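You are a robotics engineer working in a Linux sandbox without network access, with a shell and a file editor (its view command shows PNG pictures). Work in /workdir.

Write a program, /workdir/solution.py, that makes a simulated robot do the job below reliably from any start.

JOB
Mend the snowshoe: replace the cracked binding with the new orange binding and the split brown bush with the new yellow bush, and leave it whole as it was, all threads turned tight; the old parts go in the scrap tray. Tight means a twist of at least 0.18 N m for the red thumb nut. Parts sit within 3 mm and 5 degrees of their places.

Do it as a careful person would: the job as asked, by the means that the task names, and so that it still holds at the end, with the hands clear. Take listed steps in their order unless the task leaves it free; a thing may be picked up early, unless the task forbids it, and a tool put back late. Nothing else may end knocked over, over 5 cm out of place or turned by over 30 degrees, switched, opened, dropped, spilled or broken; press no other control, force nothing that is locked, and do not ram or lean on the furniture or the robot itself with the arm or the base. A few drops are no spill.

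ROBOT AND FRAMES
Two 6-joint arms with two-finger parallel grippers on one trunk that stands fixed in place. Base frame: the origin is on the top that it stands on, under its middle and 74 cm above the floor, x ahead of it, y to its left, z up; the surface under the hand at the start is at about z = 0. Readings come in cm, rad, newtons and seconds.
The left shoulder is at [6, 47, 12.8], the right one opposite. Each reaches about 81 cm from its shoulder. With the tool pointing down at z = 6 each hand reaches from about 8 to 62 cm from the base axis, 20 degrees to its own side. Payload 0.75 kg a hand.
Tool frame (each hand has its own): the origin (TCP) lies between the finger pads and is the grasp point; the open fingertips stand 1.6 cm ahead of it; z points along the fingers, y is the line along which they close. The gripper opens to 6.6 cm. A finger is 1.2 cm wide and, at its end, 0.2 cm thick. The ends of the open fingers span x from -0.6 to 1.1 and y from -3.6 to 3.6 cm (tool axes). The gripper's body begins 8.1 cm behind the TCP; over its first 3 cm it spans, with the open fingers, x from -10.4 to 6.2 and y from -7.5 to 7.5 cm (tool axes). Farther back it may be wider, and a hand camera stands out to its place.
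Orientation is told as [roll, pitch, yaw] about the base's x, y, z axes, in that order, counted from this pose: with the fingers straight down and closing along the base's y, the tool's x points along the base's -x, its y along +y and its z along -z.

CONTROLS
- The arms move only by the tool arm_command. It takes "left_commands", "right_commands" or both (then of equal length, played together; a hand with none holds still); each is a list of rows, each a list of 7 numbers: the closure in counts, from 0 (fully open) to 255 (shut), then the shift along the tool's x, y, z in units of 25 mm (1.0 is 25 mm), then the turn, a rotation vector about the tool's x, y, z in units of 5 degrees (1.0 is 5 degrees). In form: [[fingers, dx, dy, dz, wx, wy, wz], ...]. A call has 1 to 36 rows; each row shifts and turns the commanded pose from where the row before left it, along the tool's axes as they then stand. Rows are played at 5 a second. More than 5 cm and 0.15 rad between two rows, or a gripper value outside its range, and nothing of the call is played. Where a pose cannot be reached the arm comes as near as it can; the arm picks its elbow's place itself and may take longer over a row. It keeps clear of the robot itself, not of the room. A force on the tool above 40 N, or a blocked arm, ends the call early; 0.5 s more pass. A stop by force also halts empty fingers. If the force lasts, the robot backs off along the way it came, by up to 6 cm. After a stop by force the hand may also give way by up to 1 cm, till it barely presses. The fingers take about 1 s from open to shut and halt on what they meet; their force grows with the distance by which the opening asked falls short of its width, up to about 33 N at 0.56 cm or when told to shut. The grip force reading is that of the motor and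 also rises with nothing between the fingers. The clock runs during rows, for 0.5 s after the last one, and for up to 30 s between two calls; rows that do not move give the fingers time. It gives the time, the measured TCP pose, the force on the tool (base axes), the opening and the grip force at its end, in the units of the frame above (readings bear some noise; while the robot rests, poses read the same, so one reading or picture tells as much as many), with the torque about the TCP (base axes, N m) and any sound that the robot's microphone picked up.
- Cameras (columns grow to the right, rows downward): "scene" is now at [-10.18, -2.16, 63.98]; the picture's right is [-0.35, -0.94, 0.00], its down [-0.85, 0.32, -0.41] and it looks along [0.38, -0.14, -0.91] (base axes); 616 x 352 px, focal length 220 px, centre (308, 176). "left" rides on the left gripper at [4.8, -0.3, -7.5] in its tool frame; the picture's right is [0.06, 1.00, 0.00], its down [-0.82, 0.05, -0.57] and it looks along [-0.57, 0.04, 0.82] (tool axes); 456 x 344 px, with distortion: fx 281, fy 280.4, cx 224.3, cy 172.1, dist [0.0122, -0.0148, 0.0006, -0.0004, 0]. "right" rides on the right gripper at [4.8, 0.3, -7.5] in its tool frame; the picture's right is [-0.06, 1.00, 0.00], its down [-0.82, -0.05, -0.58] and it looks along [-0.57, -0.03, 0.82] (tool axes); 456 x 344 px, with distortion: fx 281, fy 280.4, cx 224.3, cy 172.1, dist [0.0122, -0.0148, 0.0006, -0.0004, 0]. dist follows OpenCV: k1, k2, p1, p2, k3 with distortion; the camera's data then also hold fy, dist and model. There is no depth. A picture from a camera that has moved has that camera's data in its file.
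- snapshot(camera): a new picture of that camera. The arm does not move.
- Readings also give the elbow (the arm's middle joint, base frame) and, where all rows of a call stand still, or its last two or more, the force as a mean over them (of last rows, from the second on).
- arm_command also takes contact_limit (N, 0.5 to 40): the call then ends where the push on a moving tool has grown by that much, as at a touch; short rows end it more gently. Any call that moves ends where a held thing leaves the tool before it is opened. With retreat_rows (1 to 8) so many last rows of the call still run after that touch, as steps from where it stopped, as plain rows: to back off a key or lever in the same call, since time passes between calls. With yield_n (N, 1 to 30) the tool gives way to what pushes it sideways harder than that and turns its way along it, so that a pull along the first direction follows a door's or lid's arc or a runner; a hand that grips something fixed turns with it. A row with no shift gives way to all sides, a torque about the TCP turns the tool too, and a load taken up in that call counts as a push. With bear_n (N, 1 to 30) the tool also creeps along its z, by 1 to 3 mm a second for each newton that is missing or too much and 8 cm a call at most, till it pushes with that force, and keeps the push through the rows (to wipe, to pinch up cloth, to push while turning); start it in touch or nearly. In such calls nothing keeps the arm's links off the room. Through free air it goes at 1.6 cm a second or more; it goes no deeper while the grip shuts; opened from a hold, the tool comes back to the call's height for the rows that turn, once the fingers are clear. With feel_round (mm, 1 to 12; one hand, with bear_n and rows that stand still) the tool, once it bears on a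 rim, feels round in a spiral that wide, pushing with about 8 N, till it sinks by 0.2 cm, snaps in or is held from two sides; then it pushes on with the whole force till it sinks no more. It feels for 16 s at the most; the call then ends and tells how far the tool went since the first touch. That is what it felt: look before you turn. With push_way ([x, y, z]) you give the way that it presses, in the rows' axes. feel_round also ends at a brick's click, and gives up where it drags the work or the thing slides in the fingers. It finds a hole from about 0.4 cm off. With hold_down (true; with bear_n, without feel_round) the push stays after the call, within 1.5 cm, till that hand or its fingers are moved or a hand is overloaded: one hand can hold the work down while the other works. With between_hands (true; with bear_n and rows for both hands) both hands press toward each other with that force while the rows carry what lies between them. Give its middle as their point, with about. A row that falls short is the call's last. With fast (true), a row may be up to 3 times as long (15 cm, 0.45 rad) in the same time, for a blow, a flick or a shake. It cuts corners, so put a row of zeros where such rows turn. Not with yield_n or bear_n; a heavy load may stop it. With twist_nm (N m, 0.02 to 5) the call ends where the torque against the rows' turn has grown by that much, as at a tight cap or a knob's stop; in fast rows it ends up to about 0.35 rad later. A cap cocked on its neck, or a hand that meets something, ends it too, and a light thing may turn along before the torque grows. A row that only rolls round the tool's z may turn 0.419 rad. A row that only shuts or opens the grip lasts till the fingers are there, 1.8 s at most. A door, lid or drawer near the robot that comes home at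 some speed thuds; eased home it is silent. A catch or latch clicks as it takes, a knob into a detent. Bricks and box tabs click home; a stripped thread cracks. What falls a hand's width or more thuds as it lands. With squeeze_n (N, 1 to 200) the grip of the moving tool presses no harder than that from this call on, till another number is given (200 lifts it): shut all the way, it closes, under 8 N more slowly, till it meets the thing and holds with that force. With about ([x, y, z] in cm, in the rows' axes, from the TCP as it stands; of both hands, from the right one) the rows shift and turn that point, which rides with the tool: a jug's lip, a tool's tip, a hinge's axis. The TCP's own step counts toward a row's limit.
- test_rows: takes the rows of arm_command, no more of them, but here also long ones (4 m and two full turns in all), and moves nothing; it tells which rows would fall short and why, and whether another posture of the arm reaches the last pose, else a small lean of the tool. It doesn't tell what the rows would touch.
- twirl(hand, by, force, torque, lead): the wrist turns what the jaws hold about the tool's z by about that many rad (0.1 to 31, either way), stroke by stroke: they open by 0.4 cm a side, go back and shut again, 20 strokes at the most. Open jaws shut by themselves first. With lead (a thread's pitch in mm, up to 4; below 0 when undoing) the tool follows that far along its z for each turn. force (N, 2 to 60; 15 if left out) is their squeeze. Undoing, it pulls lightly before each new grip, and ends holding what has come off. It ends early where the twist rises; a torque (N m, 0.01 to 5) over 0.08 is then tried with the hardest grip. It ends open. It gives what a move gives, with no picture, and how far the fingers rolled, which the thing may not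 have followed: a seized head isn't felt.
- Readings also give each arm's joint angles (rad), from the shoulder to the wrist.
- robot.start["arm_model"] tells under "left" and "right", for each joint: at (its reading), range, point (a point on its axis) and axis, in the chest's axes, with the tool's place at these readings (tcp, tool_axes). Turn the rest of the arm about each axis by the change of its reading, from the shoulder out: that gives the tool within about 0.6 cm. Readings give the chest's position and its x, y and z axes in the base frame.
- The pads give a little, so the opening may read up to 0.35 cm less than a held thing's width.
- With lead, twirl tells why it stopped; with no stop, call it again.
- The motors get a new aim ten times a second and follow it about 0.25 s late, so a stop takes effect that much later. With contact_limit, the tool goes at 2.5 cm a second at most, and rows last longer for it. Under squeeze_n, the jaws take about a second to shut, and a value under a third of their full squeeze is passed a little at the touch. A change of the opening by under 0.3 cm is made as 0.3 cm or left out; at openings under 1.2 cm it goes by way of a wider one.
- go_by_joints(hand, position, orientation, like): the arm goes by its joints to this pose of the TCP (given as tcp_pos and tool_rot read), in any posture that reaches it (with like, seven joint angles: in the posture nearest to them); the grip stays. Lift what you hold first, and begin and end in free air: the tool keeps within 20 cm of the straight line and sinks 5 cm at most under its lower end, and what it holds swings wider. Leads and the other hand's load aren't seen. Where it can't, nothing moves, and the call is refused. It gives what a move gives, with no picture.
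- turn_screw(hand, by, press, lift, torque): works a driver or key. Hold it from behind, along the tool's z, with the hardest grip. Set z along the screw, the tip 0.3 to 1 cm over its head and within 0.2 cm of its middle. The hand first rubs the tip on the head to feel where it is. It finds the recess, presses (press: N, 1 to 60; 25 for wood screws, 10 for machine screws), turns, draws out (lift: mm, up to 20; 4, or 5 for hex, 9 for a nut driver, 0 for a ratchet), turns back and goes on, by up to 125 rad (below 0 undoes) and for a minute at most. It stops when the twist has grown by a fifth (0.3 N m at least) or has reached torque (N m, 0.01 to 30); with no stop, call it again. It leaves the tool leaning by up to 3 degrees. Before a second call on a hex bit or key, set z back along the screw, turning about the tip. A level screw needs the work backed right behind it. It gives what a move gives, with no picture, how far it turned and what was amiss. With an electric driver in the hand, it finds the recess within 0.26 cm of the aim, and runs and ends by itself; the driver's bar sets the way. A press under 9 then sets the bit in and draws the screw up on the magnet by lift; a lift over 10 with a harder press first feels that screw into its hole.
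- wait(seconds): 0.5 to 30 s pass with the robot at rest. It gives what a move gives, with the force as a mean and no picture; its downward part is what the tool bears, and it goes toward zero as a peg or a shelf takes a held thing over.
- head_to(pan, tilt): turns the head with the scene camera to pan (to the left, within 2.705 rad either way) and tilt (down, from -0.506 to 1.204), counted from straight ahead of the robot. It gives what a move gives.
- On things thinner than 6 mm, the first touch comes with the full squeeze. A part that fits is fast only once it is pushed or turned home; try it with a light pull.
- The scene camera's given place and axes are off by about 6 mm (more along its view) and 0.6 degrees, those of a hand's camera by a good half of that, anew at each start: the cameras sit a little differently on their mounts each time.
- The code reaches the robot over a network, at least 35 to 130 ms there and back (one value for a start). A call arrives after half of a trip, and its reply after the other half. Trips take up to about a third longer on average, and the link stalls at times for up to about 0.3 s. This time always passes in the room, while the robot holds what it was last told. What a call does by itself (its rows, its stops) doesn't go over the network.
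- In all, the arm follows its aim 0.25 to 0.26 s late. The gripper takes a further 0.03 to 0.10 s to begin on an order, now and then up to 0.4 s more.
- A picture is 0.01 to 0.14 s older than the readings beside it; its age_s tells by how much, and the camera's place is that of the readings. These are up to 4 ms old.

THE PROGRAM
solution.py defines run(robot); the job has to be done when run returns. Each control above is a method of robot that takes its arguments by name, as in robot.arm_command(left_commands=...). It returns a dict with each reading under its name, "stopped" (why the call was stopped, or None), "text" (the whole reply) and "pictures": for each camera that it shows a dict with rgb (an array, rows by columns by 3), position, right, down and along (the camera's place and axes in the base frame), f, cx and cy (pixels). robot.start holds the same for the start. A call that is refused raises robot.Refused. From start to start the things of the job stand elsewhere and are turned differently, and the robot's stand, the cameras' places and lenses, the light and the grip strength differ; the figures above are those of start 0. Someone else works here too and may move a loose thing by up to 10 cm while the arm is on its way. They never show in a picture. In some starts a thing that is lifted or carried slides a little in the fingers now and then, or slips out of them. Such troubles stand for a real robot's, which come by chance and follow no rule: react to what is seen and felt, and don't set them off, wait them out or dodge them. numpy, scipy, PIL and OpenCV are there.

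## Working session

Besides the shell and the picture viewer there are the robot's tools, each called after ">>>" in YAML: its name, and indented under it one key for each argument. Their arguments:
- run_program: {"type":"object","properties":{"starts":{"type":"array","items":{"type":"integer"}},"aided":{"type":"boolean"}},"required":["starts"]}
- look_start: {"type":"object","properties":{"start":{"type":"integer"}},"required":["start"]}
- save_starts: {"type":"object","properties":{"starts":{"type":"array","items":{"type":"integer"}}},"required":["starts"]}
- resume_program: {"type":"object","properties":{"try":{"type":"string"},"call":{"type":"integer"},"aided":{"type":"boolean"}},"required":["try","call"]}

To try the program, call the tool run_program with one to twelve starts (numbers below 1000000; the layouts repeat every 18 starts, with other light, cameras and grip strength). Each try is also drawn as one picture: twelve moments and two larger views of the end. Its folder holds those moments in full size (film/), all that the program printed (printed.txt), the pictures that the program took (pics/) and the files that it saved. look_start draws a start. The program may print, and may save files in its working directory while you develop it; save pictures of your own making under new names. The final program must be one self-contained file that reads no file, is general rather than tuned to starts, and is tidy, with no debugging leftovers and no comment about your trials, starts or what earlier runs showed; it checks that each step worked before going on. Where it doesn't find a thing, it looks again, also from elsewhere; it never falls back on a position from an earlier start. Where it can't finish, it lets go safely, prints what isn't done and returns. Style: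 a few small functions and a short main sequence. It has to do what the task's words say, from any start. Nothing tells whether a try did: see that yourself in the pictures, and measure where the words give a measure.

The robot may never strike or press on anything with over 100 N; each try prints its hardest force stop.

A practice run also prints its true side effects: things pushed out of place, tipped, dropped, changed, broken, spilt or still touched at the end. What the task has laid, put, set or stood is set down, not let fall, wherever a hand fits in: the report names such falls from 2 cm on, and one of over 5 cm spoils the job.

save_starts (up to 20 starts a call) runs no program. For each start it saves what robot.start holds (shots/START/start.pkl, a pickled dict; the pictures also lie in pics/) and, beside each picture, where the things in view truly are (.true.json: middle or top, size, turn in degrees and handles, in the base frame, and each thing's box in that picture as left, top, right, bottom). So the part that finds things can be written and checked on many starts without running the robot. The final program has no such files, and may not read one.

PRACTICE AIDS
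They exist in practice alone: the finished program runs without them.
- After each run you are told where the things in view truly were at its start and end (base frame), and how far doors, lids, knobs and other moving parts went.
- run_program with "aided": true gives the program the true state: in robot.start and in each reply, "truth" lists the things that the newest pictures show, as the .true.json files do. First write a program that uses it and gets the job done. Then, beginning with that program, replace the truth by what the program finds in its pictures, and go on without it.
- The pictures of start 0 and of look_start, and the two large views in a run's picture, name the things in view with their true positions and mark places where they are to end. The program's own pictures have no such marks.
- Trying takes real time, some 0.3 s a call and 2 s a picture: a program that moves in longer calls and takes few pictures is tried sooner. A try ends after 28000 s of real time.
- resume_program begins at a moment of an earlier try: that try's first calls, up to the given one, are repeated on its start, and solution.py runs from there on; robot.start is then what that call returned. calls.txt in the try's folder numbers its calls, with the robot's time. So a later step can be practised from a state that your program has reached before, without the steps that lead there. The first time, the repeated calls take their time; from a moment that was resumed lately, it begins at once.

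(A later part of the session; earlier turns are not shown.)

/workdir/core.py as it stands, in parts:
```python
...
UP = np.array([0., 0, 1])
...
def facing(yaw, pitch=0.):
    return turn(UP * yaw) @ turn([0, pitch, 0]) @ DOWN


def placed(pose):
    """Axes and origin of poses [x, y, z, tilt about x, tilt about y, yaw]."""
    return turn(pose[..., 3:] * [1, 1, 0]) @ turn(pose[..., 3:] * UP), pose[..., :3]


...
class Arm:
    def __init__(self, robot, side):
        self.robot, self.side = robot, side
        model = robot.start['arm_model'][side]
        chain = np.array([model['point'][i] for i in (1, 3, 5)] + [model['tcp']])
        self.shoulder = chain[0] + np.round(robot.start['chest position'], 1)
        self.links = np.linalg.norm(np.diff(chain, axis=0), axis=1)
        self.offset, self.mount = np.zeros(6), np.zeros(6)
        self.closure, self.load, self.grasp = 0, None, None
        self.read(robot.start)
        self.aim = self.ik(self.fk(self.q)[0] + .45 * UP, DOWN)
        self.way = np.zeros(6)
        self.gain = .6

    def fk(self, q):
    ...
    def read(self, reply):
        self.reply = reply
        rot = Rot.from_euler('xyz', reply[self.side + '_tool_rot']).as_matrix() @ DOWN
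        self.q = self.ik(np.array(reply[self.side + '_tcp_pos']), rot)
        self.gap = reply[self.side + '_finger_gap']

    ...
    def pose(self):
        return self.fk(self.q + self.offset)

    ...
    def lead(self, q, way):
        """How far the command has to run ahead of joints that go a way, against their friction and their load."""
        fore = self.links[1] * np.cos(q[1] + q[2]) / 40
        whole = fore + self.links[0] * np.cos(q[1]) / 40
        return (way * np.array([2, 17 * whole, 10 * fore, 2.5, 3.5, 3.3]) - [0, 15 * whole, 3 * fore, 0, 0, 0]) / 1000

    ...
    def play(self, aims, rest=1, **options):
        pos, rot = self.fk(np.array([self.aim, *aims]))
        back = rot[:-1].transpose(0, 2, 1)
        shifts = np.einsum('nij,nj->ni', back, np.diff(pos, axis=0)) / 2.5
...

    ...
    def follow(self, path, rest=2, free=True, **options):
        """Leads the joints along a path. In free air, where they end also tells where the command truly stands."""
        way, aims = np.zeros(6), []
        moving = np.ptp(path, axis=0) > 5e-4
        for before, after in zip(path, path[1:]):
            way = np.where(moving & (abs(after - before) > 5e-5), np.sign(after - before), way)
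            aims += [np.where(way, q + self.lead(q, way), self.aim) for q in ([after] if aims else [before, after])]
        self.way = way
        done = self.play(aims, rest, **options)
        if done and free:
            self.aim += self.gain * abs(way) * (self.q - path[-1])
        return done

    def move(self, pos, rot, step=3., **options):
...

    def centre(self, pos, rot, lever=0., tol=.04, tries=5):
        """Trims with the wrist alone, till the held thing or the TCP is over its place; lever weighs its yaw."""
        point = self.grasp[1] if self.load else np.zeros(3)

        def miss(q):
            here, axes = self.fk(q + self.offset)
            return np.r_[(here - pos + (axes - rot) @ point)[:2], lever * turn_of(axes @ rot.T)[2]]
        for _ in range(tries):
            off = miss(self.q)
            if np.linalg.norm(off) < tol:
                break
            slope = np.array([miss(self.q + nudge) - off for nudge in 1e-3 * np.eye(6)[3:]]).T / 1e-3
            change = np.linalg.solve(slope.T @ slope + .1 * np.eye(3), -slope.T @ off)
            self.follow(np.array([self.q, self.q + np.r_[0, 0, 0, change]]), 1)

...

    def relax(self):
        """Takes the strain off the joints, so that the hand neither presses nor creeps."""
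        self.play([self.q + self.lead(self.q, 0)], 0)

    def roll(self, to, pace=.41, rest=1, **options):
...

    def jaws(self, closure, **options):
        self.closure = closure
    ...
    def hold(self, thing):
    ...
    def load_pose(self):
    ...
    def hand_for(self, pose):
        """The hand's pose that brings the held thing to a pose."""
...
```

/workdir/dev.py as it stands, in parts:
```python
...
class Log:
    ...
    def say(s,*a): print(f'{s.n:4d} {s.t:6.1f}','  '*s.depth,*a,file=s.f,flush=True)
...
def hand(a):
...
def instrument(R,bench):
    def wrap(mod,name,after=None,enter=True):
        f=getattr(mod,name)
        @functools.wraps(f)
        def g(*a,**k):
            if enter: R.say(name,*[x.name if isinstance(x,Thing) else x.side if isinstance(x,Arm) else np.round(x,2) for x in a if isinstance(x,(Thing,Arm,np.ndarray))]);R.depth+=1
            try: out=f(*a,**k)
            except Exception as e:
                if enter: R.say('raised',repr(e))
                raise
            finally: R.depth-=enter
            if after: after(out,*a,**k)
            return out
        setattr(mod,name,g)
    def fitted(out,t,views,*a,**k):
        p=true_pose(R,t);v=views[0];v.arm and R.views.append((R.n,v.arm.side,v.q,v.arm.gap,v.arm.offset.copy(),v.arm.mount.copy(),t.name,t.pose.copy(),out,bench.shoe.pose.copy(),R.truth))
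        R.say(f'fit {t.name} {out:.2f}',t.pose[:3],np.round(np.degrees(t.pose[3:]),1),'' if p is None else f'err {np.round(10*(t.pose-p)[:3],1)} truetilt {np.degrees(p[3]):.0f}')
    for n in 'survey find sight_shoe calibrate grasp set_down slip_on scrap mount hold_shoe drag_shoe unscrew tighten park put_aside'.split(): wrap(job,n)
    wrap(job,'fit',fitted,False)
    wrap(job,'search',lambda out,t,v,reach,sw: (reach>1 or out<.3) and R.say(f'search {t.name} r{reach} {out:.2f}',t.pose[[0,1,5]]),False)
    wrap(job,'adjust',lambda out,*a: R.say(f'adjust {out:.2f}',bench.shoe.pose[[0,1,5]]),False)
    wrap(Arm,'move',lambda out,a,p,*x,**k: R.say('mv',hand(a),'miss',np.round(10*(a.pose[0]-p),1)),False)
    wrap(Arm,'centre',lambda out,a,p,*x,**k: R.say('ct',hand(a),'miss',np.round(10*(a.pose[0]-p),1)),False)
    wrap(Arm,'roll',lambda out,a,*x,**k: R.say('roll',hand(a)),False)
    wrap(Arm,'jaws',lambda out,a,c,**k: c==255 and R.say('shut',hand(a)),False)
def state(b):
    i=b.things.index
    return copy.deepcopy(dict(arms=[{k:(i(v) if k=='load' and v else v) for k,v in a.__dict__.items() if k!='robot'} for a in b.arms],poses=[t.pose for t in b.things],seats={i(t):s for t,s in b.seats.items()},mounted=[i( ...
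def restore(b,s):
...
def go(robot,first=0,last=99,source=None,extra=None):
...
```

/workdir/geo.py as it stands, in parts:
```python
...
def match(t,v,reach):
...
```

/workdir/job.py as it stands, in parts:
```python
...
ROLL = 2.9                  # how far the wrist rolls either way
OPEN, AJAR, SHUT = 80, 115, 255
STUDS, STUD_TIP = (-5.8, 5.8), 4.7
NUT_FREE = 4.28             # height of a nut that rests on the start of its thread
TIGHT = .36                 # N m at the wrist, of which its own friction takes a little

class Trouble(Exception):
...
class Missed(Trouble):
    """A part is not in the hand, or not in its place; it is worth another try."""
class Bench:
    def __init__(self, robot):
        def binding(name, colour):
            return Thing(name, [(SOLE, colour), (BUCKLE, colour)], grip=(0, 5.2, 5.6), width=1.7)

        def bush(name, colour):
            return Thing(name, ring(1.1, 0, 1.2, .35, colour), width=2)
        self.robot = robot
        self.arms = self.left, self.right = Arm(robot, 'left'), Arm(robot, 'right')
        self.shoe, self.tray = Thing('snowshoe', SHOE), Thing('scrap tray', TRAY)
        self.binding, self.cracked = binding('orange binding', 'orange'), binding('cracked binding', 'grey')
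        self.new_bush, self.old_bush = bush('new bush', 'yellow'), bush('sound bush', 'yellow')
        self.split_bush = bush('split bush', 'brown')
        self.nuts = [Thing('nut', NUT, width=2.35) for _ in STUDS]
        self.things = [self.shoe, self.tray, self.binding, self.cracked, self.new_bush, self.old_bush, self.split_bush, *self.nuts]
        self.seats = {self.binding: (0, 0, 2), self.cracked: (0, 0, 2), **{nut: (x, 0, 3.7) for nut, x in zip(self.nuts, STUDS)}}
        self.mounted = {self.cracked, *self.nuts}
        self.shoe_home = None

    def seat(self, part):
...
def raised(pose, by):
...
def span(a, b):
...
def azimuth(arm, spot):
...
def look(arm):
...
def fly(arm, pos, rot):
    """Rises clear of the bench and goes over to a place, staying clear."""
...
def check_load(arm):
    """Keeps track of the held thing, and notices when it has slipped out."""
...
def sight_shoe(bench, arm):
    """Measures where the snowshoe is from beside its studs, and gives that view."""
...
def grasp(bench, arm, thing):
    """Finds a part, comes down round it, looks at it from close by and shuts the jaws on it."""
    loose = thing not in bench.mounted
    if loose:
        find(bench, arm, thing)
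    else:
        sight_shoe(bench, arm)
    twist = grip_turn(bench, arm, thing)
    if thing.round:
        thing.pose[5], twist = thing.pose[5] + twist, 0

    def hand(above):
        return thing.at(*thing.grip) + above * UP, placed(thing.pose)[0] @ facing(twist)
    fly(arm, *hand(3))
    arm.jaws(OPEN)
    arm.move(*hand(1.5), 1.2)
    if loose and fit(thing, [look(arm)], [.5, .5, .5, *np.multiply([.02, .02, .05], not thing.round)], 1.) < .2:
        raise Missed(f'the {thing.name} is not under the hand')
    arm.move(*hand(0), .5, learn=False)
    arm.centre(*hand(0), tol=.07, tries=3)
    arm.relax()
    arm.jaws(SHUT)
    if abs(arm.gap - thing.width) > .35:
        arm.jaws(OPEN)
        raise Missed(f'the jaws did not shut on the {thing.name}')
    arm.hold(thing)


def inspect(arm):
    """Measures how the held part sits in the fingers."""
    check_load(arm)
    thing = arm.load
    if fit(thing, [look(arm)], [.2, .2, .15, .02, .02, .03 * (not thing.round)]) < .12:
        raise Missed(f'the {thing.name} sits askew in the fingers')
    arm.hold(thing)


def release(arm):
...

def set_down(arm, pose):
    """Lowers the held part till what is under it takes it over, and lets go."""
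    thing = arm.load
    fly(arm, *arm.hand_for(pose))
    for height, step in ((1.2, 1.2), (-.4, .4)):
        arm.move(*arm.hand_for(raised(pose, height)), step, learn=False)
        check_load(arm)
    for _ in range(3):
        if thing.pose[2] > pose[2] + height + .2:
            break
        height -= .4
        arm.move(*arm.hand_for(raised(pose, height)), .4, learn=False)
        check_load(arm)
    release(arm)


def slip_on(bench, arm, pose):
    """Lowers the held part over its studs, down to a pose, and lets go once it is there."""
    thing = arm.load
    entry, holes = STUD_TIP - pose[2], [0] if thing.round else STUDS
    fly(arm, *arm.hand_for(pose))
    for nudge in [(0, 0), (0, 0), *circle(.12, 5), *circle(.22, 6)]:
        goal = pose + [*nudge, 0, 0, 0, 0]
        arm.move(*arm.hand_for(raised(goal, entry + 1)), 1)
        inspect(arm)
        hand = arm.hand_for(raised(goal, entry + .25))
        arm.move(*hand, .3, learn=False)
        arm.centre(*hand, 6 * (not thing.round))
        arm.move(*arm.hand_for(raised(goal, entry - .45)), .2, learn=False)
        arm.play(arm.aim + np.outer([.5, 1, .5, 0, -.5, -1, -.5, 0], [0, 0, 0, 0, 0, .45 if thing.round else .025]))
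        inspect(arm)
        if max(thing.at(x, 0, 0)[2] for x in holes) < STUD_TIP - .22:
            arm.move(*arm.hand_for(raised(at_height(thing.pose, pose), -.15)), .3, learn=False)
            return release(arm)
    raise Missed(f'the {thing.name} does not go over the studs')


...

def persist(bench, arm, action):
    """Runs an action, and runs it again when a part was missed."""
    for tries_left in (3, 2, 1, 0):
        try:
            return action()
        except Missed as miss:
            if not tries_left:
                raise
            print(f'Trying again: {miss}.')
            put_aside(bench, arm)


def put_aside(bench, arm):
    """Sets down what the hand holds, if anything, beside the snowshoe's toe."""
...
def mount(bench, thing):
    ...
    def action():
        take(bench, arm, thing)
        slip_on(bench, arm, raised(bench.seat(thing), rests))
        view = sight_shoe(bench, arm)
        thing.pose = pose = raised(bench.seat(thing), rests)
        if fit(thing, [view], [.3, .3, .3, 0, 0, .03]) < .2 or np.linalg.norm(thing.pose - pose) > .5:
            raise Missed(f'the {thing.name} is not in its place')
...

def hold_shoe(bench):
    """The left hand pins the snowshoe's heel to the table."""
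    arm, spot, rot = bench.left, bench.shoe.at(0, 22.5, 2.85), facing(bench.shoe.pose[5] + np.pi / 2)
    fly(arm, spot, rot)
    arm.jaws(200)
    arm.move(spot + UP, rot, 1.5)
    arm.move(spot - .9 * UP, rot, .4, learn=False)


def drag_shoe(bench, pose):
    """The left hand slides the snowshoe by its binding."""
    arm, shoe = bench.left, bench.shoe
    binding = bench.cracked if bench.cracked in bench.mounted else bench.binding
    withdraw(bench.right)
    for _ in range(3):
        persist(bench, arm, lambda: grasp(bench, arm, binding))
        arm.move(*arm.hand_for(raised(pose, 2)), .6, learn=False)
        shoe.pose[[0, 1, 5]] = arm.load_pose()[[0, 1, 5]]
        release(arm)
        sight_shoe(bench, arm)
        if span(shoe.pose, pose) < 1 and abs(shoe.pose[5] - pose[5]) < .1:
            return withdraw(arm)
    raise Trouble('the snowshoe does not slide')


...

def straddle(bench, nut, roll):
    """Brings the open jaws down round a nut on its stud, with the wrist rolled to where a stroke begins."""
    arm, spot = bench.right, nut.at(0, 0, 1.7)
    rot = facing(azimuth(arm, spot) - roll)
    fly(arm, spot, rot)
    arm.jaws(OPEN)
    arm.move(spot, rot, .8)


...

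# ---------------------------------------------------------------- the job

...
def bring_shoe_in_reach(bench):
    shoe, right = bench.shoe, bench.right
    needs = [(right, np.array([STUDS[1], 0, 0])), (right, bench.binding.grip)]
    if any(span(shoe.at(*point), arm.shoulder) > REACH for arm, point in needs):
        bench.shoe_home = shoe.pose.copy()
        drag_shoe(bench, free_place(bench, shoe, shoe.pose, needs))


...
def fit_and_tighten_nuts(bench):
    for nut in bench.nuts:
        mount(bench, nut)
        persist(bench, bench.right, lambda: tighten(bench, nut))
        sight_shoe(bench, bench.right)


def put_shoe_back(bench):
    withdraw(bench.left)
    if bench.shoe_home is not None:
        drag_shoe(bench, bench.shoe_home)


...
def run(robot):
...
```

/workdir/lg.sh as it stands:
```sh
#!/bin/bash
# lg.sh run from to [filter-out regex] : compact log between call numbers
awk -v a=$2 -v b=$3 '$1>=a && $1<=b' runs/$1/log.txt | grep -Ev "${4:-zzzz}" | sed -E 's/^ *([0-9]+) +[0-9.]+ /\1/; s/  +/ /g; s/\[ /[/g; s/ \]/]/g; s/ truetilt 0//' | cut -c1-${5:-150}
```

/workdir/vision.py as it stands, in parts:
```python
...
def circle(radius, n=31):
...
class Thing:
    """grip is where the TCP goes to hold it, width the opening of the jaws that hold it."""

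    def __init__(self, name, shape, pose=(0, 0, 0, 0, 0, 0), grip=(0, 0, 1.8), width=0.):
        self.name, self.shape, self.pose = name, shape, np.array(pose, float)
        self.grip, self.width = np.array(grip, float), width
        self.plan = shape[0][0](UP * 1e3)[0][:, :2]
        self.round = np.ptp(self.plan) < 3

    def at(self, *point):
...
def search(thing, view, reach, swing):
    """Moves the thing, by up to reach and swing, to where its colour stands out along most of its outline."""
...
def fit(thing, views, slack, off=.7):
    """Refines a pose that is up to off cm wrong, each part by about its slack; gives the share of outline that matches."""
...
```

View /workdir/tmp.png

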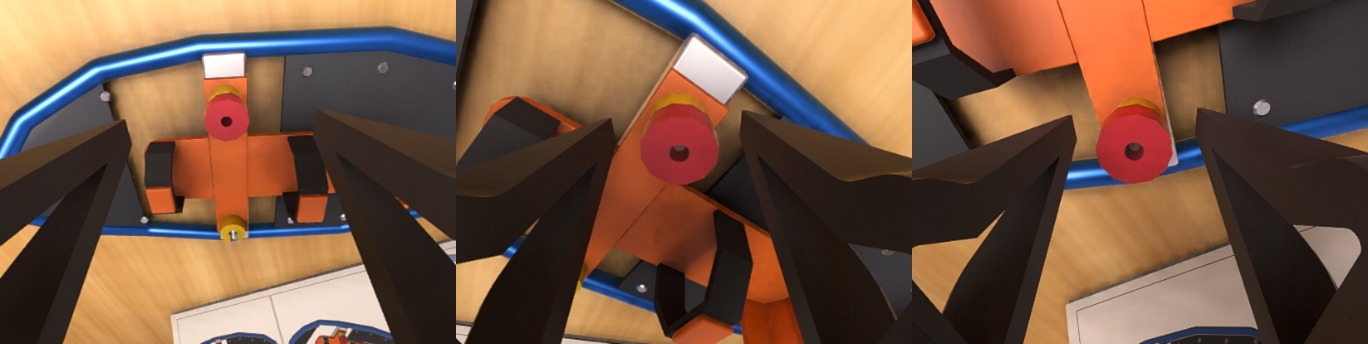

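```bash
cd /workdir
python3 - <<'E'
s=open('core.py').read()
a=s.index('    def centre(');b=s.index('    def relax(')
s=s[:a]+'''    def settle(self, pos, rot, step=.4, **options):
        """Moves to a pose, and again where it lands off it."""
        for _ in range(3):
            self.move(pos, rot, step, **options)
            if self.is_at(pos):
                break

    def is_at(self, pos):
        return np.linalg.norm((self.pose[0] - pos) / [.12, .12, .25]) < 1

    def press(self, depth):
        """Aims under what the hand rests on; it pushes with some 20 N for each cm."""
        pos, rot = self.pose
        self.move(pos - depth * UP, rot, .4, free=False, rest=0)

'''+s[b:]
s=s.replace("[2, 17 * whole, 10 * fore, 2.5, 3.5, 3.3]","[2, 17 * whole, 11 * fore, 2.5, 4, 3]")
s=s.replace("        self.way = np.zeros(6)\n        self.gain = .6\n","").replace("        self.way = way\n","").replace("self.gain *",".6 *")
s=s.replace("        self.closure, self.load, self.grasp = 0, None, None\n","        self.closure, self.load, self.grasp, self.other = 0, None, None, None\n")
open('core.py','w').write(s)

s=open('job.py').read()
def sub(a,b,n=1):
    global s
    assert s.count(a)>=1,a
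    s=s.replace(a,b)
def block(start,end,new):
    global s
    a=s.index(start);b=s.index(end,a);s=s[:a]+new+s[b:]
sub("learn=False","free=False")
sub("        self.shoe, self.tray = Thing(","        self.left.other, self.right.other = self.right, self.left\n        self.shoe, self.tray = Thing(")
sub("TIGHT = .36 ","PAD = .3                    # how far the middle of the finger pads lies beside the TCP\nTIGHT = .36 ")
block("    def hand(above):","def inspect(",'''    def hand(above):
        rot = placed(thing.pose)[0] @ facing(twist)
        return thing.at(*thing.grip) + above * UP - PAD * rot[:, 0], rot
    fly(arm, *hand(3))
    arm.jaws(OPEN)
    arm.move(*hand(1.5), 1.2)
    if loose and fit(thing, [look(arm)], [.5, .5, .5, *np.multiply([.02, .02, .05], not thing.round)], 1.) < .2:
        raise Missed(f'the {thing.name} is not under the hand')
    arm.settle(*hand(0), .5)
    arm.jaws(SHUT)
    if abs(arm.gap - thing.width) > .35:
        arm.jaws(OPEN)
        raise Missed(f'the jaws did not shut on the {thing.name}')
    arm.hold(thing)


''')
block("def set_down(","def persist(",'''def set_down(arm, pose):
    """Lowers the held part till what is under it takes it over, and lets go."""
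    thing = arm.load
    fly(arm, *arm.hand_for(pose))
    arm.move(*arm.hand_for(raised(pose, 1.2)), 1.2)
    for height in (-.4, -.8, -1.2):
        check_load(arm)
        arm.move(*arm.hand_for(raised(pose, height)), .4, free=False)
        if arm.load_pose()[2] > pose[2] + height + .2:
            break
    release(arm)


def slip_on(arm, pose):
    """Lowers the held part over its studs, down to a pose, and lets go once it is there."""
    thing = arm.load
    entry = STUD_TIP - pose[2]
    wiggle = np.outer([.5, 1, .5, 0, -.5, -1, -.5, 0], [0, 0, 0, 0, 0, .28 if thing.round else .025])
    fly(arm, *arm.hand_for(pose))
    for nudge in [(0, 0), (0, 0), *circle(.12, 5), *circle(.22, 6)]:
        goal = pose + [*nudge, 0, 0, 0, 0]
        arm.move(*arm.hand_for(raised(goal, entry + 1)), 1)
        inspect(arm)
        arm.settle(*arm.hand_for(raised(goal, entry + .3)))
        arm.move(*arm.hand_for(raised(goal, entry - .45)), .2, free=False)
        arm.play(arm.aim + wiggle)
        inspect(arm)
        if max(thing.at(x, 0, 0)[2] for x in ([0] if thing.round else STUDS)) < STUD_TIP - .22:
            arm.move(*arm.hand_for(np.r_[thing.pose[:2], pose[2] - .25, pose[3:]]), .3, free=False)
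            check_load(arm)
            if thing.pose[2] < pose[2] + .35:
                return release(arm)
    raise Missed(f'the {thing.name} does not go over the studs')


''')
sub("slip_on(bench, arm, raised","slip_on(arm, raised")
block("def hold_shoe(","def drag_shoe(",'''def hold_shoe(bench):
    """The left hand pins the snowshoe's heel to the table."""
    arm, spot, rot = bench.left, bench.shoe.at(0, 22, 2.85), facing(bench.shoe.pose[5] + np.pi / 2)
    fly(arm, spot, rot)
    arm.jaws(OPEN)
    arm.move(spot + UP, rot, 1.5)
    arm.move(spot - PIN * UP, rot, .4, free=False)


''')
sub("PAD = .3 ","PIN = .6                    # how far under the deck the hand aims that pins the snowshoe\nPAD = .3 ")
block("def straddle(","# ---------------------------------------------------------------- the job",'''def over_nut(arm, nut, roll):
    """The hand's pose round a nut on its stud, with the wrist rolled to where a stroke begins."""
    return nut.at(0, 0, 1.65), facing(azimuth(arm, nut.pose) - roll)


def straddle(bench, nut, roll):
    arm = bench.right
    sight_shoe(bench, arm)
    spot, rot = over_nut(arm, nut, roll)
    fly(arm, spot, rot)
    arm.jaws(OPEN)
    arm.move(spot + UP, rot, 1.2)
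    arm.settle(spot, rot)


def nut_height(arm, nut, roll):
    """Opens the jaws, rolls the wrist and sees how high the nut sits."""
    arm.jaws(AJAR)
    if abs(arm.aim[5] - roll) > .2:
        arm.roll(roll)
    if fit(nut, [look(arm)], [.2, .2, .2, 0, 0, 0]) < .3:
        raise Missed('the nut is not between the fingers')
    return nut.pose[2]


def grip_nut(arm, nut):
    spot, rot = over_nut(arm, nut, arm.q[5] + arm.offset[5])
    if not arm.is_at(spot):
        arm.settle(spot, rot)
    arm.jaws(SHUT)
    if abs(arm.gap - nut.width) > .35:
        raise Missed('the jaws did not shut on the nut')


def stroke(bench, to, pace=.41, **options):
    """Turns the held nut; tells whether the stroke ran to its end. A stop also slackens the hand that pins."""
    whole = bench.right.roll(to, pace, **options)
    if not whole:
        bench.right.relax()
        bench.left.press(PIN)
    if bench.right.gap < 1.8:
        raise Missed('the nut slipped from the fingers')
    return whole


def unscrew(bench, nut):
    arm = bench.right
    straddle(bench, nut, ROLL)
    for strokes in range(18):
        if nut_height(arm, nut, ROLL) > NUT_FREE - .15 and strokes >= 8:
            bench.seats[nut] = (*bench.seats[nut][:2], NUT_FREE)
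            return
        grip_nut(arm, nut)
        stroke(bench, -ROLL)
    raise Trouble('a nut does not come undone')


def twist_home(bench, nut):
    """Turns a nut that has come down in small steps; tells whether it got tight."""
    arm, twists = bench.right, [0]
    if arm.q[5] > ROLL - 1:
        nut_height(arm, nut, 0)
        grip_nut(arm, nut)
    while len(twists) < 14 and np.mean(twists[-2:]) < TIGHT:
        stroke(bench, arm.aim[5] + .07, rest=2)
        twists.append(arm.reply[arm.side + '_ft_torque'][2])
    arm.relax()
    return np.mean(twists[-2:]) >= TIGHT


def tighten(bench, nut):
    arm = bench.right
    straddle(bench, nut, -ROLL)
    for _ in range(16):
        high = nut_height(arm, nut, -ROLL) > bench.seat(nut)[2] + .3
        grip_nut(arm, nut)
        arm.press(.1)
        if not stroke(bench, ROLL, .41 if high else .2, twist_nm=.12) and twist_home(bench, nut):
            if nut_height(arm, nut, arm.aim[5]) > bench.seat(nut)[2] + .3:
                raise Trouble('a nut jams before it is down')
            return
    raise Trouble('a nut does not come tight')


''')
sub('''            print(f'Trying again: {miss}.')
            put_aside(bench, arm)
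''','''            print(f'Trying again: {miss}.')
            put_aside(bench, arm)
            arm.jaws(OPEN)
''')
sub('''        persist(bench, bench.right, lambda: tighten(bench, nut))
        sight_shoe(bench, bench.right)
''','''        persist(bench, bench.right, lambda: tighten(bench, nut))
        sight_shoe(bench, bench.right)
''')
sub('''    shoe, right = bench.shoe, bench.right
    needs''','''    shoe, right = bench.shoe, bench.right
    bench.shoe_home = shoe.pose.copy()
    needs''')
sub('''        bench.shoe_home = shoe.pose.copy()
        drag_shoe(bench, free''','''        drag_shoe(bench, free''')
sub('''    if bench.shoe_home is not None:
''','''    if span(bench.shoe.pose, bench.shoe_home) > 2 or abs(bench.shoe.pose[5] - bench.shoe_home[5]) > .15:
''')
open('job.py','w').write(s)

s=open('vision.py').read()
sub("grip=(0, 0, 1.8)","grip=(0, 0, 1.9)")
open('vision.py','w').write(s)
s=open('dev.py').read()
sub("""    wrap(Arm,'centre',lambda out,a,p,*x,**k: R.say('ct',hand(a),'miss',np.round(10*(a.pose[0]-p),1)),False)\n""","")
sub("if k!='robot'}","if k not in('robot','other')}")
open('dev.py','w').write(s)
E
cat > stub.sh <<'E'
#!/bin/bash
# stub.sh "args for dev.go"
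printf "import sys; sys.path.insert(0,'/workdir')\nimport dev\ndef run(robot): dev.go(robot$1)\n" > /workdir/solution.py
E
chmod +x stub.sh; ./stub.sh ""; python3 -c "import dev"; cat solution.py
```

```text
import sys; sys.path.insert(0,'/workdir')
import dev
def run(robot): dev.go(robot)
```

>>> run_program:
  starts: [4,3,17,1]
  aided: true

```text
start 4: the program ran to its end; ended at 975 s after 536 calls; force stops 0; side effects: none; picture: runs/021_start4/film.png
truly, at the start (base frame, cm): orange binding middle [37.4, -38.3, 2.7], turned -79.0 degrees; yellow bush middle [37.8, -4.5, 3.1], turned -90.0 degrees; new yellow bush middle [15.1, -24.5, 0.6], turned 57.0 degrees; red thumb nut middle [37.8, -4.5, 4.4], turned -90.0 degrees; red thumb nut middle [26.2, -4.5, 4.4], turned -90.0 degrees; cracked binding middle [32.0, -1.0, 4.7], turned -90.0 degrees; scrap tray top [32.6, 40.2, 0.4], turned -104.0 degrees; blue snowshoe middle [32.0, 0.1, 2.5], turned -90.0 degrees; snowshoe leaflet middle [57.6, 4.2, 13.3], turned -90.0 degrees; scrap tray middle [32.6, 40.2, 1.8], turned -104.0 degrees
truly, at the end (base frame, cm): orange binding middle [32.1, -1.5, 4.7], turned -90.0 degrees; red thumb nut middle [37.9, -5.1, 4.4], turned 3.0 degrees; red thumb nut middle [26.3, -5.1, 4.4], turned 20.0 degrees; cracked binding middle [33.0, 40.0, 3.1], turned 166.0 degrees; split brown bush middle [36.8, 33.0, 1.0], turned 166.0 degrees; scrap tray top [32.6, 40.2, 0.4], turned -104.0 degrees; scrap tray middle [32.6, 40.2, 1.8], turned -104.0 degrees
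done 532 966.5 0@0 1@37 2@37 3@189 4@234 5@255 6@287 7@342 8@530

start 3: the program ran to its end; ended at 1078 s after 580 calls; force stops 0; side effects: none; picture: runs/021_start3/film.png
truly, at the start (base frame, cm): orange binding middle [16.3, -28.3, 2.7], turned 68.0 degrees; yellow bush middle [37.8, 5.5, 3.1], turned -90.0 degrees; new yellow bush middle [44.9, -3.6, 0.6], turned 21.0 degrees; red thumb nut middle [37.8, 5.5, 4.4], turned -90.0 degrees; red thumb nut middle [26.2, 5.5, 4.4], turned -90.0 degrees; cracked binding middle [32.0, 9.0, 4.7], turned -90.0 degrees; scrap tray top [44.5, 47.5, 0.4], turned -92.0 degrees; blue snowshoe middle [32.0, 10.1, 2.5], turned -90.0 degrees; snowshoe leaflet middle [60.9, 3.9, 13.3], turned -92.0 degrees; scrap tray middle [44.5, 47.5, 1.8], turned -92.0 degrees
truly, at the end (base frame, cm): orange binding middle [32.1, 8.7, 4.7], turned -90.0 degrees; yellow bush middle [37.9, 5.1, 3.1], turned 6.0 degrees; new yellow bush middle [26.2, 5.2, 3.1], turned -152.0 degrees; red thumb nut middle [37.8, 5.1, 4.4], turned 30.0 degrees; red thumb nut middle [26.2, 5.1, 4.4], turned 9.0 degrees; cracked binding middle [44.9, 47.4, 3.1], turned 178.0 degrees; split brown bush middle [49.9, 41.2, 1.0], turned 178.0 degrees; scrap tray top [44.5, 47.5, 0.4], turned -92.0 degrees; scrap tray middle [44.5, 47.5, 1.8], turned -92.0 degrees; blue snowshoe middle [32.0, 9.8, 2.5], turned -90.0 degrees
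done 576 1073.4 0@0 1@37 2@54 3@205 4@252 5@275 6@311 7@362 8@557

start 17: the program ran to its end; ended at 1003 s after 537 calls; force stops 0; side effects: none; picture: runs/021_start17/film.png
truly, at the start (base frame, cm): orange binding middle [44.9, -52.5, 2.7], turned -83.0 degrees; yellow bush middle [37.8, -19.5, 3.1], turned -90.0 degrees; new yellow bush middle [10.8, -19.3, 0.6], turned -137.0 degrees; red thumb nut middle [37.8, -19.5, 4.4], turned -90.0 degrees; red thumb nut middle [26.2, -19.5, 4.4], turned -90.0 degrees; cracked binding middle [32.0, -16.0, 4.7], turned -90.0 degrees; split brown bush middle [26.2, -19.5, 3.1], turned -90.0 degrees; scrap tray top [35.6, 24.4, 0.4], turned -81.0 degrees; blue snowshoe middle [32.0, -14.9, 2.5], turned -90.0 degrees; scrap tray middle [35.6, 24.4, 1.8], turned -81.0 degrees; snowshoe leaflet middle [59.5, -11.3, 13.3], turned -77.0 degrees
truly, at the end (base frame, cm): orange binding middle [33.1, -16.5, 4.7], turned -88.0 degrees; red thumb nut middle [38.9, -19.8, 4.4], turned 7.0 degrees; red thumb nut middle [27.3, -20.2, 4.4], turned 15.0 degrees; cracked binding middle [35.6, 24.5, 3.1], turned -171.0 degrees; split brown bush middle [42.0, 19.4, 1.0], turned 178.0 degrees; scrap tray top [35.6, 24.4, 0.4], turned -81.0 degrees; scrap tray middle [35.6, 24.4, 1.8], turned -81.0 degrees; blue snowshoe middle [33.0, -15.3, 2.5], turned -88.0 degrees
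done 533 995.8 0@0 1@37 2@37 3@180 4@242 5@280 6@311 7@357 8@531

start 1: the program ran to its end; ended at 1127 s after 574 calls; force stops 0; side effects: none; picture: runs/021_start1/film.png
truly, at the start (base frame, cm): orange binding middle [35.9, -58.0, 2.7], turned 6.0 degrees; yellow bush middle [37.8, -19.5, 3.1], turned -90.0 degrees; new yellow bush middle [46.2, -18.1, 0.6], turned -11.0 degrees; red thumb nut middle [37.8, -19.5, 4.4], turned -90.0 degrees; red thumb nut middle [26.2, -19.5, 4.4], turned -90.0 degrees; cracked binding middle [32.0, -16.0, 4.7], turned -90.0 degrees; scrap tray top [33.6, 22.8, 0.4], turned -100.0 degrees; scrap tray middle [33.6, 22.8, 1.8], turned -100.0 degrees
truly, at the end (base frame, cm): orange binding middle [32.7, -16.5, 4.7], turned -90.0 degrees; new yellow bush middle [27.1, -20.1, 3.1], turned 168.0 degrees; red thumb nut middle [38.6, -19.9, 4.4], turned 11.0 degrees; red thumb nut middle [27.0, -20.1, 4.4], turned 33.0 degrees; cracked binding middle [33.8, 23.0, 3.1], turned 170.0 degrees; split brown bush middle [38.0, 15.9, 1.0], turned 170.0 degrees; scrap tray top [33.6, 22.8, 0.4], turned -100.0 degrees; scrap tray middle [33.6, 22.8, 1.8], turned -100.0 degrees; blue snowshoe middle [32.8, -15.4, 2.5], turned -89.0 degrees; snowshoe leaflet middle [61.0, -19.0, 13.3], turned -94.0 degrees
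Trying again: the new bush is not under the hand.
done 570 1119.7 0@0 1@39 2@39 3@187 4@251 5@291 6@321 7@382 8@568
```

```bash
cd /workdir
cat > summ.py <<'E'
import re,sys,glob,numpy as np
for d in sorted(glob.glob(f'runs/{sys.argv[1]}*')):
    L=open(d+'/log.txt').read().split('\n');out=[];ins=[];cur=None;tw=[];gaps=[];sc=[];t=None
    for l in L:
        m=re.match(r'\s*(\d+) +[\d.]+ ( *)(.*)',l)
        if not m: continue
        n,dep,x=int(m[1]),len(m[2]),m[3]
        if cur and dep<=cur[0]: ins.append(f'{cur[1]}x{cur[2]//2}');cur=None
        if x.startswith('slip_on'): cur=[dep,'',0]
        elif cur and x.startswith('fit'): cur[2]+=1;cur[1]=x.split()[1]
        if x.startswith('raised') and not(out and out[-1].endswith(x[7:])): out.append(f'{n} {x[7:]}')
        if x.startswith('!!'):
            if 'torque grew' in x: t=[];tw.append(t)
            else: out.append(f'{n} {x[3:90]}')
        elif t is not None:
            if x.startswith('roll'): t.append((float(re.search(r'q5=(\S+)',x)[1]),float(re.search(r'Tz=(\S+)',x)[1]),int(re.search(r'(\S+)\] Fz',x)[1])))
            if x.startswith(('sight','=====')): t=None
        if x.startswith('adjust'): sc.append(x.split()[1])
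    print(d[5:],'cal',sc[-1:] and sc[-1],len(sc),'| ins',' '.join(ins))
    for t in tw: print('   twist at',t[0][0],'+%.2f'%(t[-1][0]-t[0][0]),' '.join(f'{b:.2f}/{c}' for a,b,c in t[1:]))
    for o in out: print('   !',o)
E
python3 summ.py 021; ./lg.sh 021_start17 357 445 'search|shut' 130 | cut -c1-125
```

```text
021_start1 cal 0.22 13 | ins orangex1 newx1 soundx1 nutx1 nutx1
   twist at 0.59 +0.23 0.33/34 0.29/39 0.39/42 0.41/51
   twist at 0.33 +0.51 0.25/36 0.28/39 0.14/23 0.08/18 0.29/31 0.35/38 0.33/36 0.40/46
   ! 327 Missed('the new bush is not under the hand')
021_start17 cal 0.21 13 | ins orangex1 newx1 soundx1 nutx1 nutx1
   twist at 0.31 +0.11 0.36/34 0.40/34
   twist at 0.05 +0.17 0.25/33 0.28/33 0.44/37
021_start3 cal 0.18 13 | ins orangex2 newx1 soundx1 nutx1 nutx1
   twist at 0.28 +0.37 0.24/38 0.28/41 0.33/47 0.36/47 0.34/50 0.44/52
   twist at 0.25 +0.58 0.27/37 0.29/41 0.30/40 0.20/30 0.14/23 0.10/28 0.33/36 0.37/41 0.42/47
021_start4 cal 0.21 13 | ins orangex1 newx1 soundx2 nutx1 nutx1
   twist at 0.44 +0.11 0.37/34 0.52/36
   twist at 0.37 +0.16 0.29/47 0.37/47 0.37/52
357 fit snowshoe 0.25 [32.19 -19.51 -0.01] [0. 0. 1.2] err [-4.9 0.9 -0.1]
357 fit sound bush 0.24 [37.98 -19.45 2.47] [0. 0. 1.2] err [-5.2 0.5 -0.3]
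357 ===== 7 fit_and_tighten_nuts
357 mount nut
357 grasp right nut
357 find right nut
358 mv r [14.41 -32.14 14.82] tilt[0. -0.1] q5=-0.04 e=[0 -16 5 3 7 -8] Fz=3.2 Tz=-0.05 gap=6.57 miss [-0.2 0.9 -1.8]
359 fit nut 1.00 [17.1 -27.68 0.08] [0.7 -0.2 -0.1] err [-4. 0.2 0.3]
360 mv r [17.29 -27.84 11.11] tilt[0.5 1.1] q5=0.99 e=[-3 7 -12 3 -3 3] Fz=-2.3 Tz=0.06 gap=6.57 miss [-1. -1.4 1.1]
362 mv r [17.5 -27.51 3.7] tilt[0.5 1.1] q5=0.98 e=[-2 3 6 3 -4 -2] Fz=7.4 Tz=0.03 gap=4.47 miss [1.1 1.9 2.1]
363 fit nut 0.98 [17.04 -27.51 0.16] [0.7 -0.2 -0.1] err [-4.6 1.9 1.1]
364 mv r [17.39 -27.45 2.1] tilt[0.4 0.7] q5=1.00 e=[1 1 5 4 -4 -1] Fz=8.3 Tz=-0.04 gap=4.47 miss [0.6 0.8 0.5]
365 slip_on right [26.4 -19.63 4.28 0. 0. 0.02]
366 mv r [17.26 -27.47 10.85] tilt[0.3 0.5] q5=1.00 e=[-4 -19 -11 5 5 -3] Fz=-11.1 Tz=0.01 gap=2.44 miss [-1. -0.3 -1.5]
367 mv r [26.64 -19.66 10.96] tilt[-0. -0.3] q5=0.86 e=[-2 2 -10 -2 2 -3] Fz=-4.9 Tz=-0.04 gap=2.44 miss [-0.8 -1.3 -0.4]
368 mv r [26.7 -19.49 7.7] tilt[-0.1 0.] q5=0.86 e=[-1 1 7 1 -6 -2] Fz=7.0 Tz=0.01 gap=2.44 miss [-0.2 0.5 0.6]
369 fit nut 0.71 [26.39 -19.41 5.72] [-0.2 -0.4 1.2] err [-5.1 1.9 0.7] truetilt 1
370 mv r [26.67 -19.65 7.03] tilt[-0.1 0.] q5=0.85 e=[-4 2 5 6 -4 -6] Fz=7.2 Tz=0.03 gap=2.44 miss [-0.5 0.7 0.5]
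371 mv r [26.74 -19.69 6.34] tilt[-0.7 0.3] q5=0.84 e=[1 2 10 -3 -10 7] Fz=11.3 Tz=0.06 gap=2.44 miss [0.2 0.3 1.2]
373 fit nut 0.73 [26.47 -19.58 4.36] [0.3 -0.4 1.8] err [-5.3 2.2 1.1]
374 mv r [26.77 -19.68 6.33] tilt[-1.2 0.6] q5=0.83 e=[1 10 -7 -5 -11 9] Fz=9.3 Tz=0.08 gap=2.42 miss [-0.3 -0.2 3.4]
376 sight_shoe right
377 mv r [26.86 -19.67 10.91] tilt[-1.2 0.5] q5=0.83 e=[2 -29 -9 -2 4 3] Fz=-9.5 Tz=-0.01 gap=4.51 miss [0.4 -0.1 -0.9]
378 mv r [24.23 -19.81 13.08] tilt[-0.4 0.3] q5=0.90 e=[5 -24 5 -6 4 8] Fz=-0.8 Tz=-0.01 gap=4.51 miss [0.4 -1.4 0.8]
380 fit snowshoe 0.25 [32.22 -19.52 0.] [0. 0. 1.1] err [-4.6 0.8 0.]
380 fit nut 0.93 [26.43 -19.62 4.39] [0. 0. 1.1] err [-5.7 1.8 1.4]
380 tighten nut
380 sight_shoe right
381 mv r [24.25 -19.69 12.97] tilt[0.2 -0.] q5=0.91 e=[2 2 -10 -1 -3 3] Fz=-4.0 Tz=0.0 gap=6.59 miss [0.2 -0.2 -0.3]
382 fit snowshoe 0.25 [32.23 -19.53 -0.01] [0. 0. 1.1] err [-4.5 0.7 -0.1]
383 mv r [26.45 -19.4 11.17] tilt[0.1 0.4] q5=-2.94 e=[-3 2 -7 2 -4 -5] Fz=-1.7 Tz=-0.09 gap=6.59 miss [0.2 2.4 1.7]
385 mv r [26.52 -19.65 6.43] tilt[0.2 -0.] q5=-2.95 e=[-2 2 6 -1 -4 -3] Fz=6.9 Tz=0.0 gap=4.49 miss [0.9 -0.1 0.8]
386 mv r [26.33 -19.72 5.35] tilt[0. -0.3] q5=-2.95 e=[1 2 4 4 -5 -5] Fz=5.8 Tz=0.03 gap=4.49 miss [-1. -0.7 -0.]
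387 mv r [26.41 -19.65 5.34] tilt[0. -0.1] q5=-2.95 e=[-3 1 -8 3 -5 -3] Fz=1.8 Tz=0.11 gap=4.49 miss [-0.2 -0. -0.1]
389 fit nut 0.96 [26.56 -19.71 4.39] [0. 0. 1.1] err [-4.4 0.9 1.4]
390 mv r [26.57 -19.72 5.94] tilt[0. 0.] q5=-2.95 e=[-2 -28 -10 -2 5 -2] Fz=-10.2 Tz=-0.02 gap=3.59 miss [0.1 -0.1 -0.9]
392 mv r [26.61 -19.67 5.98] tilt[-0.2 0.] q5=-2.96 e=[0 2 6 -5 -6 6] Fz=4.2 Tz=0.02 gap=2.42 miss [0.2 -0.1 0.4]
393 roll r [26.56 -19.65 5.86] tilt[-0.1 -0.] q5=2.90 e=[-2 0 4 -4 -2 3] Fz=0.1 Tz=0.01 gap=2.42
395 roll r [26.63 -19.76 5.85] tilt[-0.1 -0.] q5=-2.90 e=[1 1 2 -4 -1 1] Fz=2.0 Tz=-0.01 gap=3.61
396 fit nut 0.89 [26.6 -19.81 4.3] [0. 0. 1.1] err [-4. 0.9 0.5]
398 mv r [26.59 -19.77 5.85] tilt[-0.2 -0.1] q5=-2.90 e=[0 3 6 -5 -7 3] Fz=6.2 Tz=-0.03 gap=2.33 miss [-0. 0. 0.9]
399 roll r [26.57 -19.73 5.74] tilt[-0.1 -0.1] q5=2.89 e=[-1 1 5 -3 -3 11] Fz=4.9 Tz=0.07 gap=2.31
401 roll r [26.62 -19.81 5.67] tilt[-0.3 -0.2] q5=-2.89 e=[2 -1 5 -5 -3 -5] Fz=5.4 Tz=-0.06 gap=3.61
402 fit nut 0.89 [26.61 -19.83 4.21] [0. 0. 1.1] err [-3.9 0.7 0.6]
404 mv r [26.56 -19.77 5.66] tilt[-0.3 -0.2] q5=-2.90 e=[0 4 6 -5 -7 0] Fz=5.2 Tz=-0.08 gap=2.48 miss [0. 0. 1.]
405 roll r [26.55 -19.78 5.57] tilt[-0.2 -0.3] q5=2.90 e=[-1 2 6 -3 -6 -1] Fz=4.0 Tz=0.01 gap=2.48
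407 roll r [26.61 -19.89 5.45] tilt[-0.3 -0.4] q5=-2.90 e=[3 0 4 -4 -4 2] Fz=4.0 Tz=0.04 gap=3.67
408 fit nut 0.93 [26.63 -19.81 4.12] [0. 0. 1.1] err [-3.7 0.9 0.7]
409 mv r [26.71 -19.84 5.82] tilt[-0. -0.1] q5=-2.90 e=[3 -27 -8 -2 2 0] Fz=-6.9 Tz=0.0 gap=3.67 miss [0.8 -0.3 0.5]
411 mv r [26.63 -19.74 5.79] tilt[0. 0.1] q5=-2.90 e=[0 4 5 -4 -4 2] Fz=8.1 Tz=0.0 gap=2.39 miss [-0. 0. 0.8]
412 roll r [26.6 -19.71 5.7] tilt[0.1 0.1] q5=2.90 e=[-1 3 3 -4 0 5] Fz=5.4 Tz=0.02 gap=2.37
414 roll r [26.52 -19.8 5.54] tilt[-0.1 -0.1] q5=-2.90 e=[-2 0 1 -4 -1 -4] Fz=5.1 Tz=0.04 gap=3.67
415 fit nut 0.93 [26.66 -19.87 4.04] [0. 0. 1.1] err [-4.4 0.3 0.9]
416 mv r [26.63 -19.85 5.64] tilt[0. -0.1] q5=-2.90 e=[-3 -27 -9 -2 4 1] Fz=-8.2 Tz=0.01 gap=3.67 miss [-0.3 0.1 -0.5]
418 mv r [26.61 -19.8 5.64] tilt[0. 0.1] q5=-2.90 e=[-3 3 6 -4 -5 -5] Fz=11.5 Tz=-0.05 gap=2.33 miss [0.2 0.2 0.7]
419 roll r [26.59 -19.79 5.57] tilt[0.2 0.2] q5=2.90 e=[-4 3 3 -3 1 3] Fz=0.8 Tz=0.05 gap=2.31
421 roll r [26.68 -19.94 5.48] tilt[0. 0.1] q5=-2.90 e=[2 2 1 -5 1 -5] Fz=2.4 Tz=-0.05 gap=3.61
422 fit nut 0.87 [26.68 -19.89 3.94] [0. 0. 1.1] err [-4.2 0.1 0.9]
424 mv r [26.55 -19.85 5.49] tilt[-0.2 0.3] q5=-2.90 e=[-1 4 6 -10 -6 0] Fz=5.9 Tz=-0.08 gap=2.48 miss [-0. 0. 1.]
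425 roll r [26.58 -19.87 5.39] tilt[0. 0.2] q5=2.90 e=[-2 3 4 -5 -2 4] Fz=11.5 Tz=0.14 gap=2.46
427 roll r [26.68 -19.91 5.35] tilt[0.2 0.1] q5=-2.89 e=[-1 1 4 0 0 -14] Fz=6.8 Tz=-0.08 gap=3.65
428 fit nut 0.89 [26.69 -19.89 3.86] [0. 0. 1.1] err [-4.1 0.1 1.1]
430 mv r [26.6 -19.87 5.36] tilt[0.1 0.2] q5=-2.89 e=[-2 4 6 -3 -7 -9] Fz=7.6 Tz=-0.06 gap=2.46 miss [0. 0. 1.]
431 !! stopped in row 17 (right hand): the torque grew by the amount asked; the commanded pose is now the measured one
431 roll r [26.65 -19.84 5.31] tilt[0.2 0.5] q5=0.31 e=[0 0 0 0 0 0] Fz=2.6 Tz=-0.15 gap=2.44
433 mv l [31.6 2.25 2.79] tilt[-0. -0.8] q5=-2.64 e=[0 10 12 1 -15 -6] Fz=11.9 Tz=-0.16 gap=4.54 miss [0.3 -0.6 5.9]
434 roll r [26.66 -19.86 5.33] tilt[0.3 0.3] q5=0.35 e=[-1 -13 -1 4 -2 34] Fz=-3.9 Tz=0.36 gap=2.44
435 roll r [26.67 -19.86 5.33] tilt[0.4 0.2] q5=0.42 e=[-2 -13 0 6 -3 34] Fz=-4.7 Tz=0.4 gap=2.44
438 fit nut 0.96 [26.58 -19.81 3.8] [0. 0. 1.1] err [-5.2 1.9 1.5]
438 sight_shoe right
439 mv r [26.7 -19.88 11.25] tilt[1. 0.3] q5=0.41 e=[-3 -24 -9 5 3 -2] Fz=-8.4 Tz=0.03 gap=3.63 miss [0.3 -0.2 2.5]
440 mv r [24.26 -19.56 13.22] tilt[0.1 0.2] q5=0.90 e=[1 -26 -7 3 3 7] Fz=-9.2 Tz=0.04 gap=3.63 miss [0.2 1.3 2.2]
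442 fit snowshoe 0.27 [32.4 -19.71 -0.] [0. 0. 1.5] err [-5.6 0.9 -0.]
442 mount nut
442 grasp right nut
442 find right nut
443 mv r [14.34 -27.44 14.94] tilt[0.3 -0.] q5=-0.05 e=[0 -15 4 -1 5 -4] Fz=2.1 Tz=-0.04 gap=6.59 miss [-0.6 -1. -0.6]
444 fit nut 1.00 [17.22 -20.86 0.08] [0.6 -0.3 1.1] err [-4.8 0.4 0.3]
445 mv r [17.43 -20.77 10.99] tilt[0.2 0.7] q5=1.09 e=[-3 1 -9 2 -4 3] Fz=-1.9 Tz=0.07 gap=6.59 miss [-0.8 1. -0.1]
```

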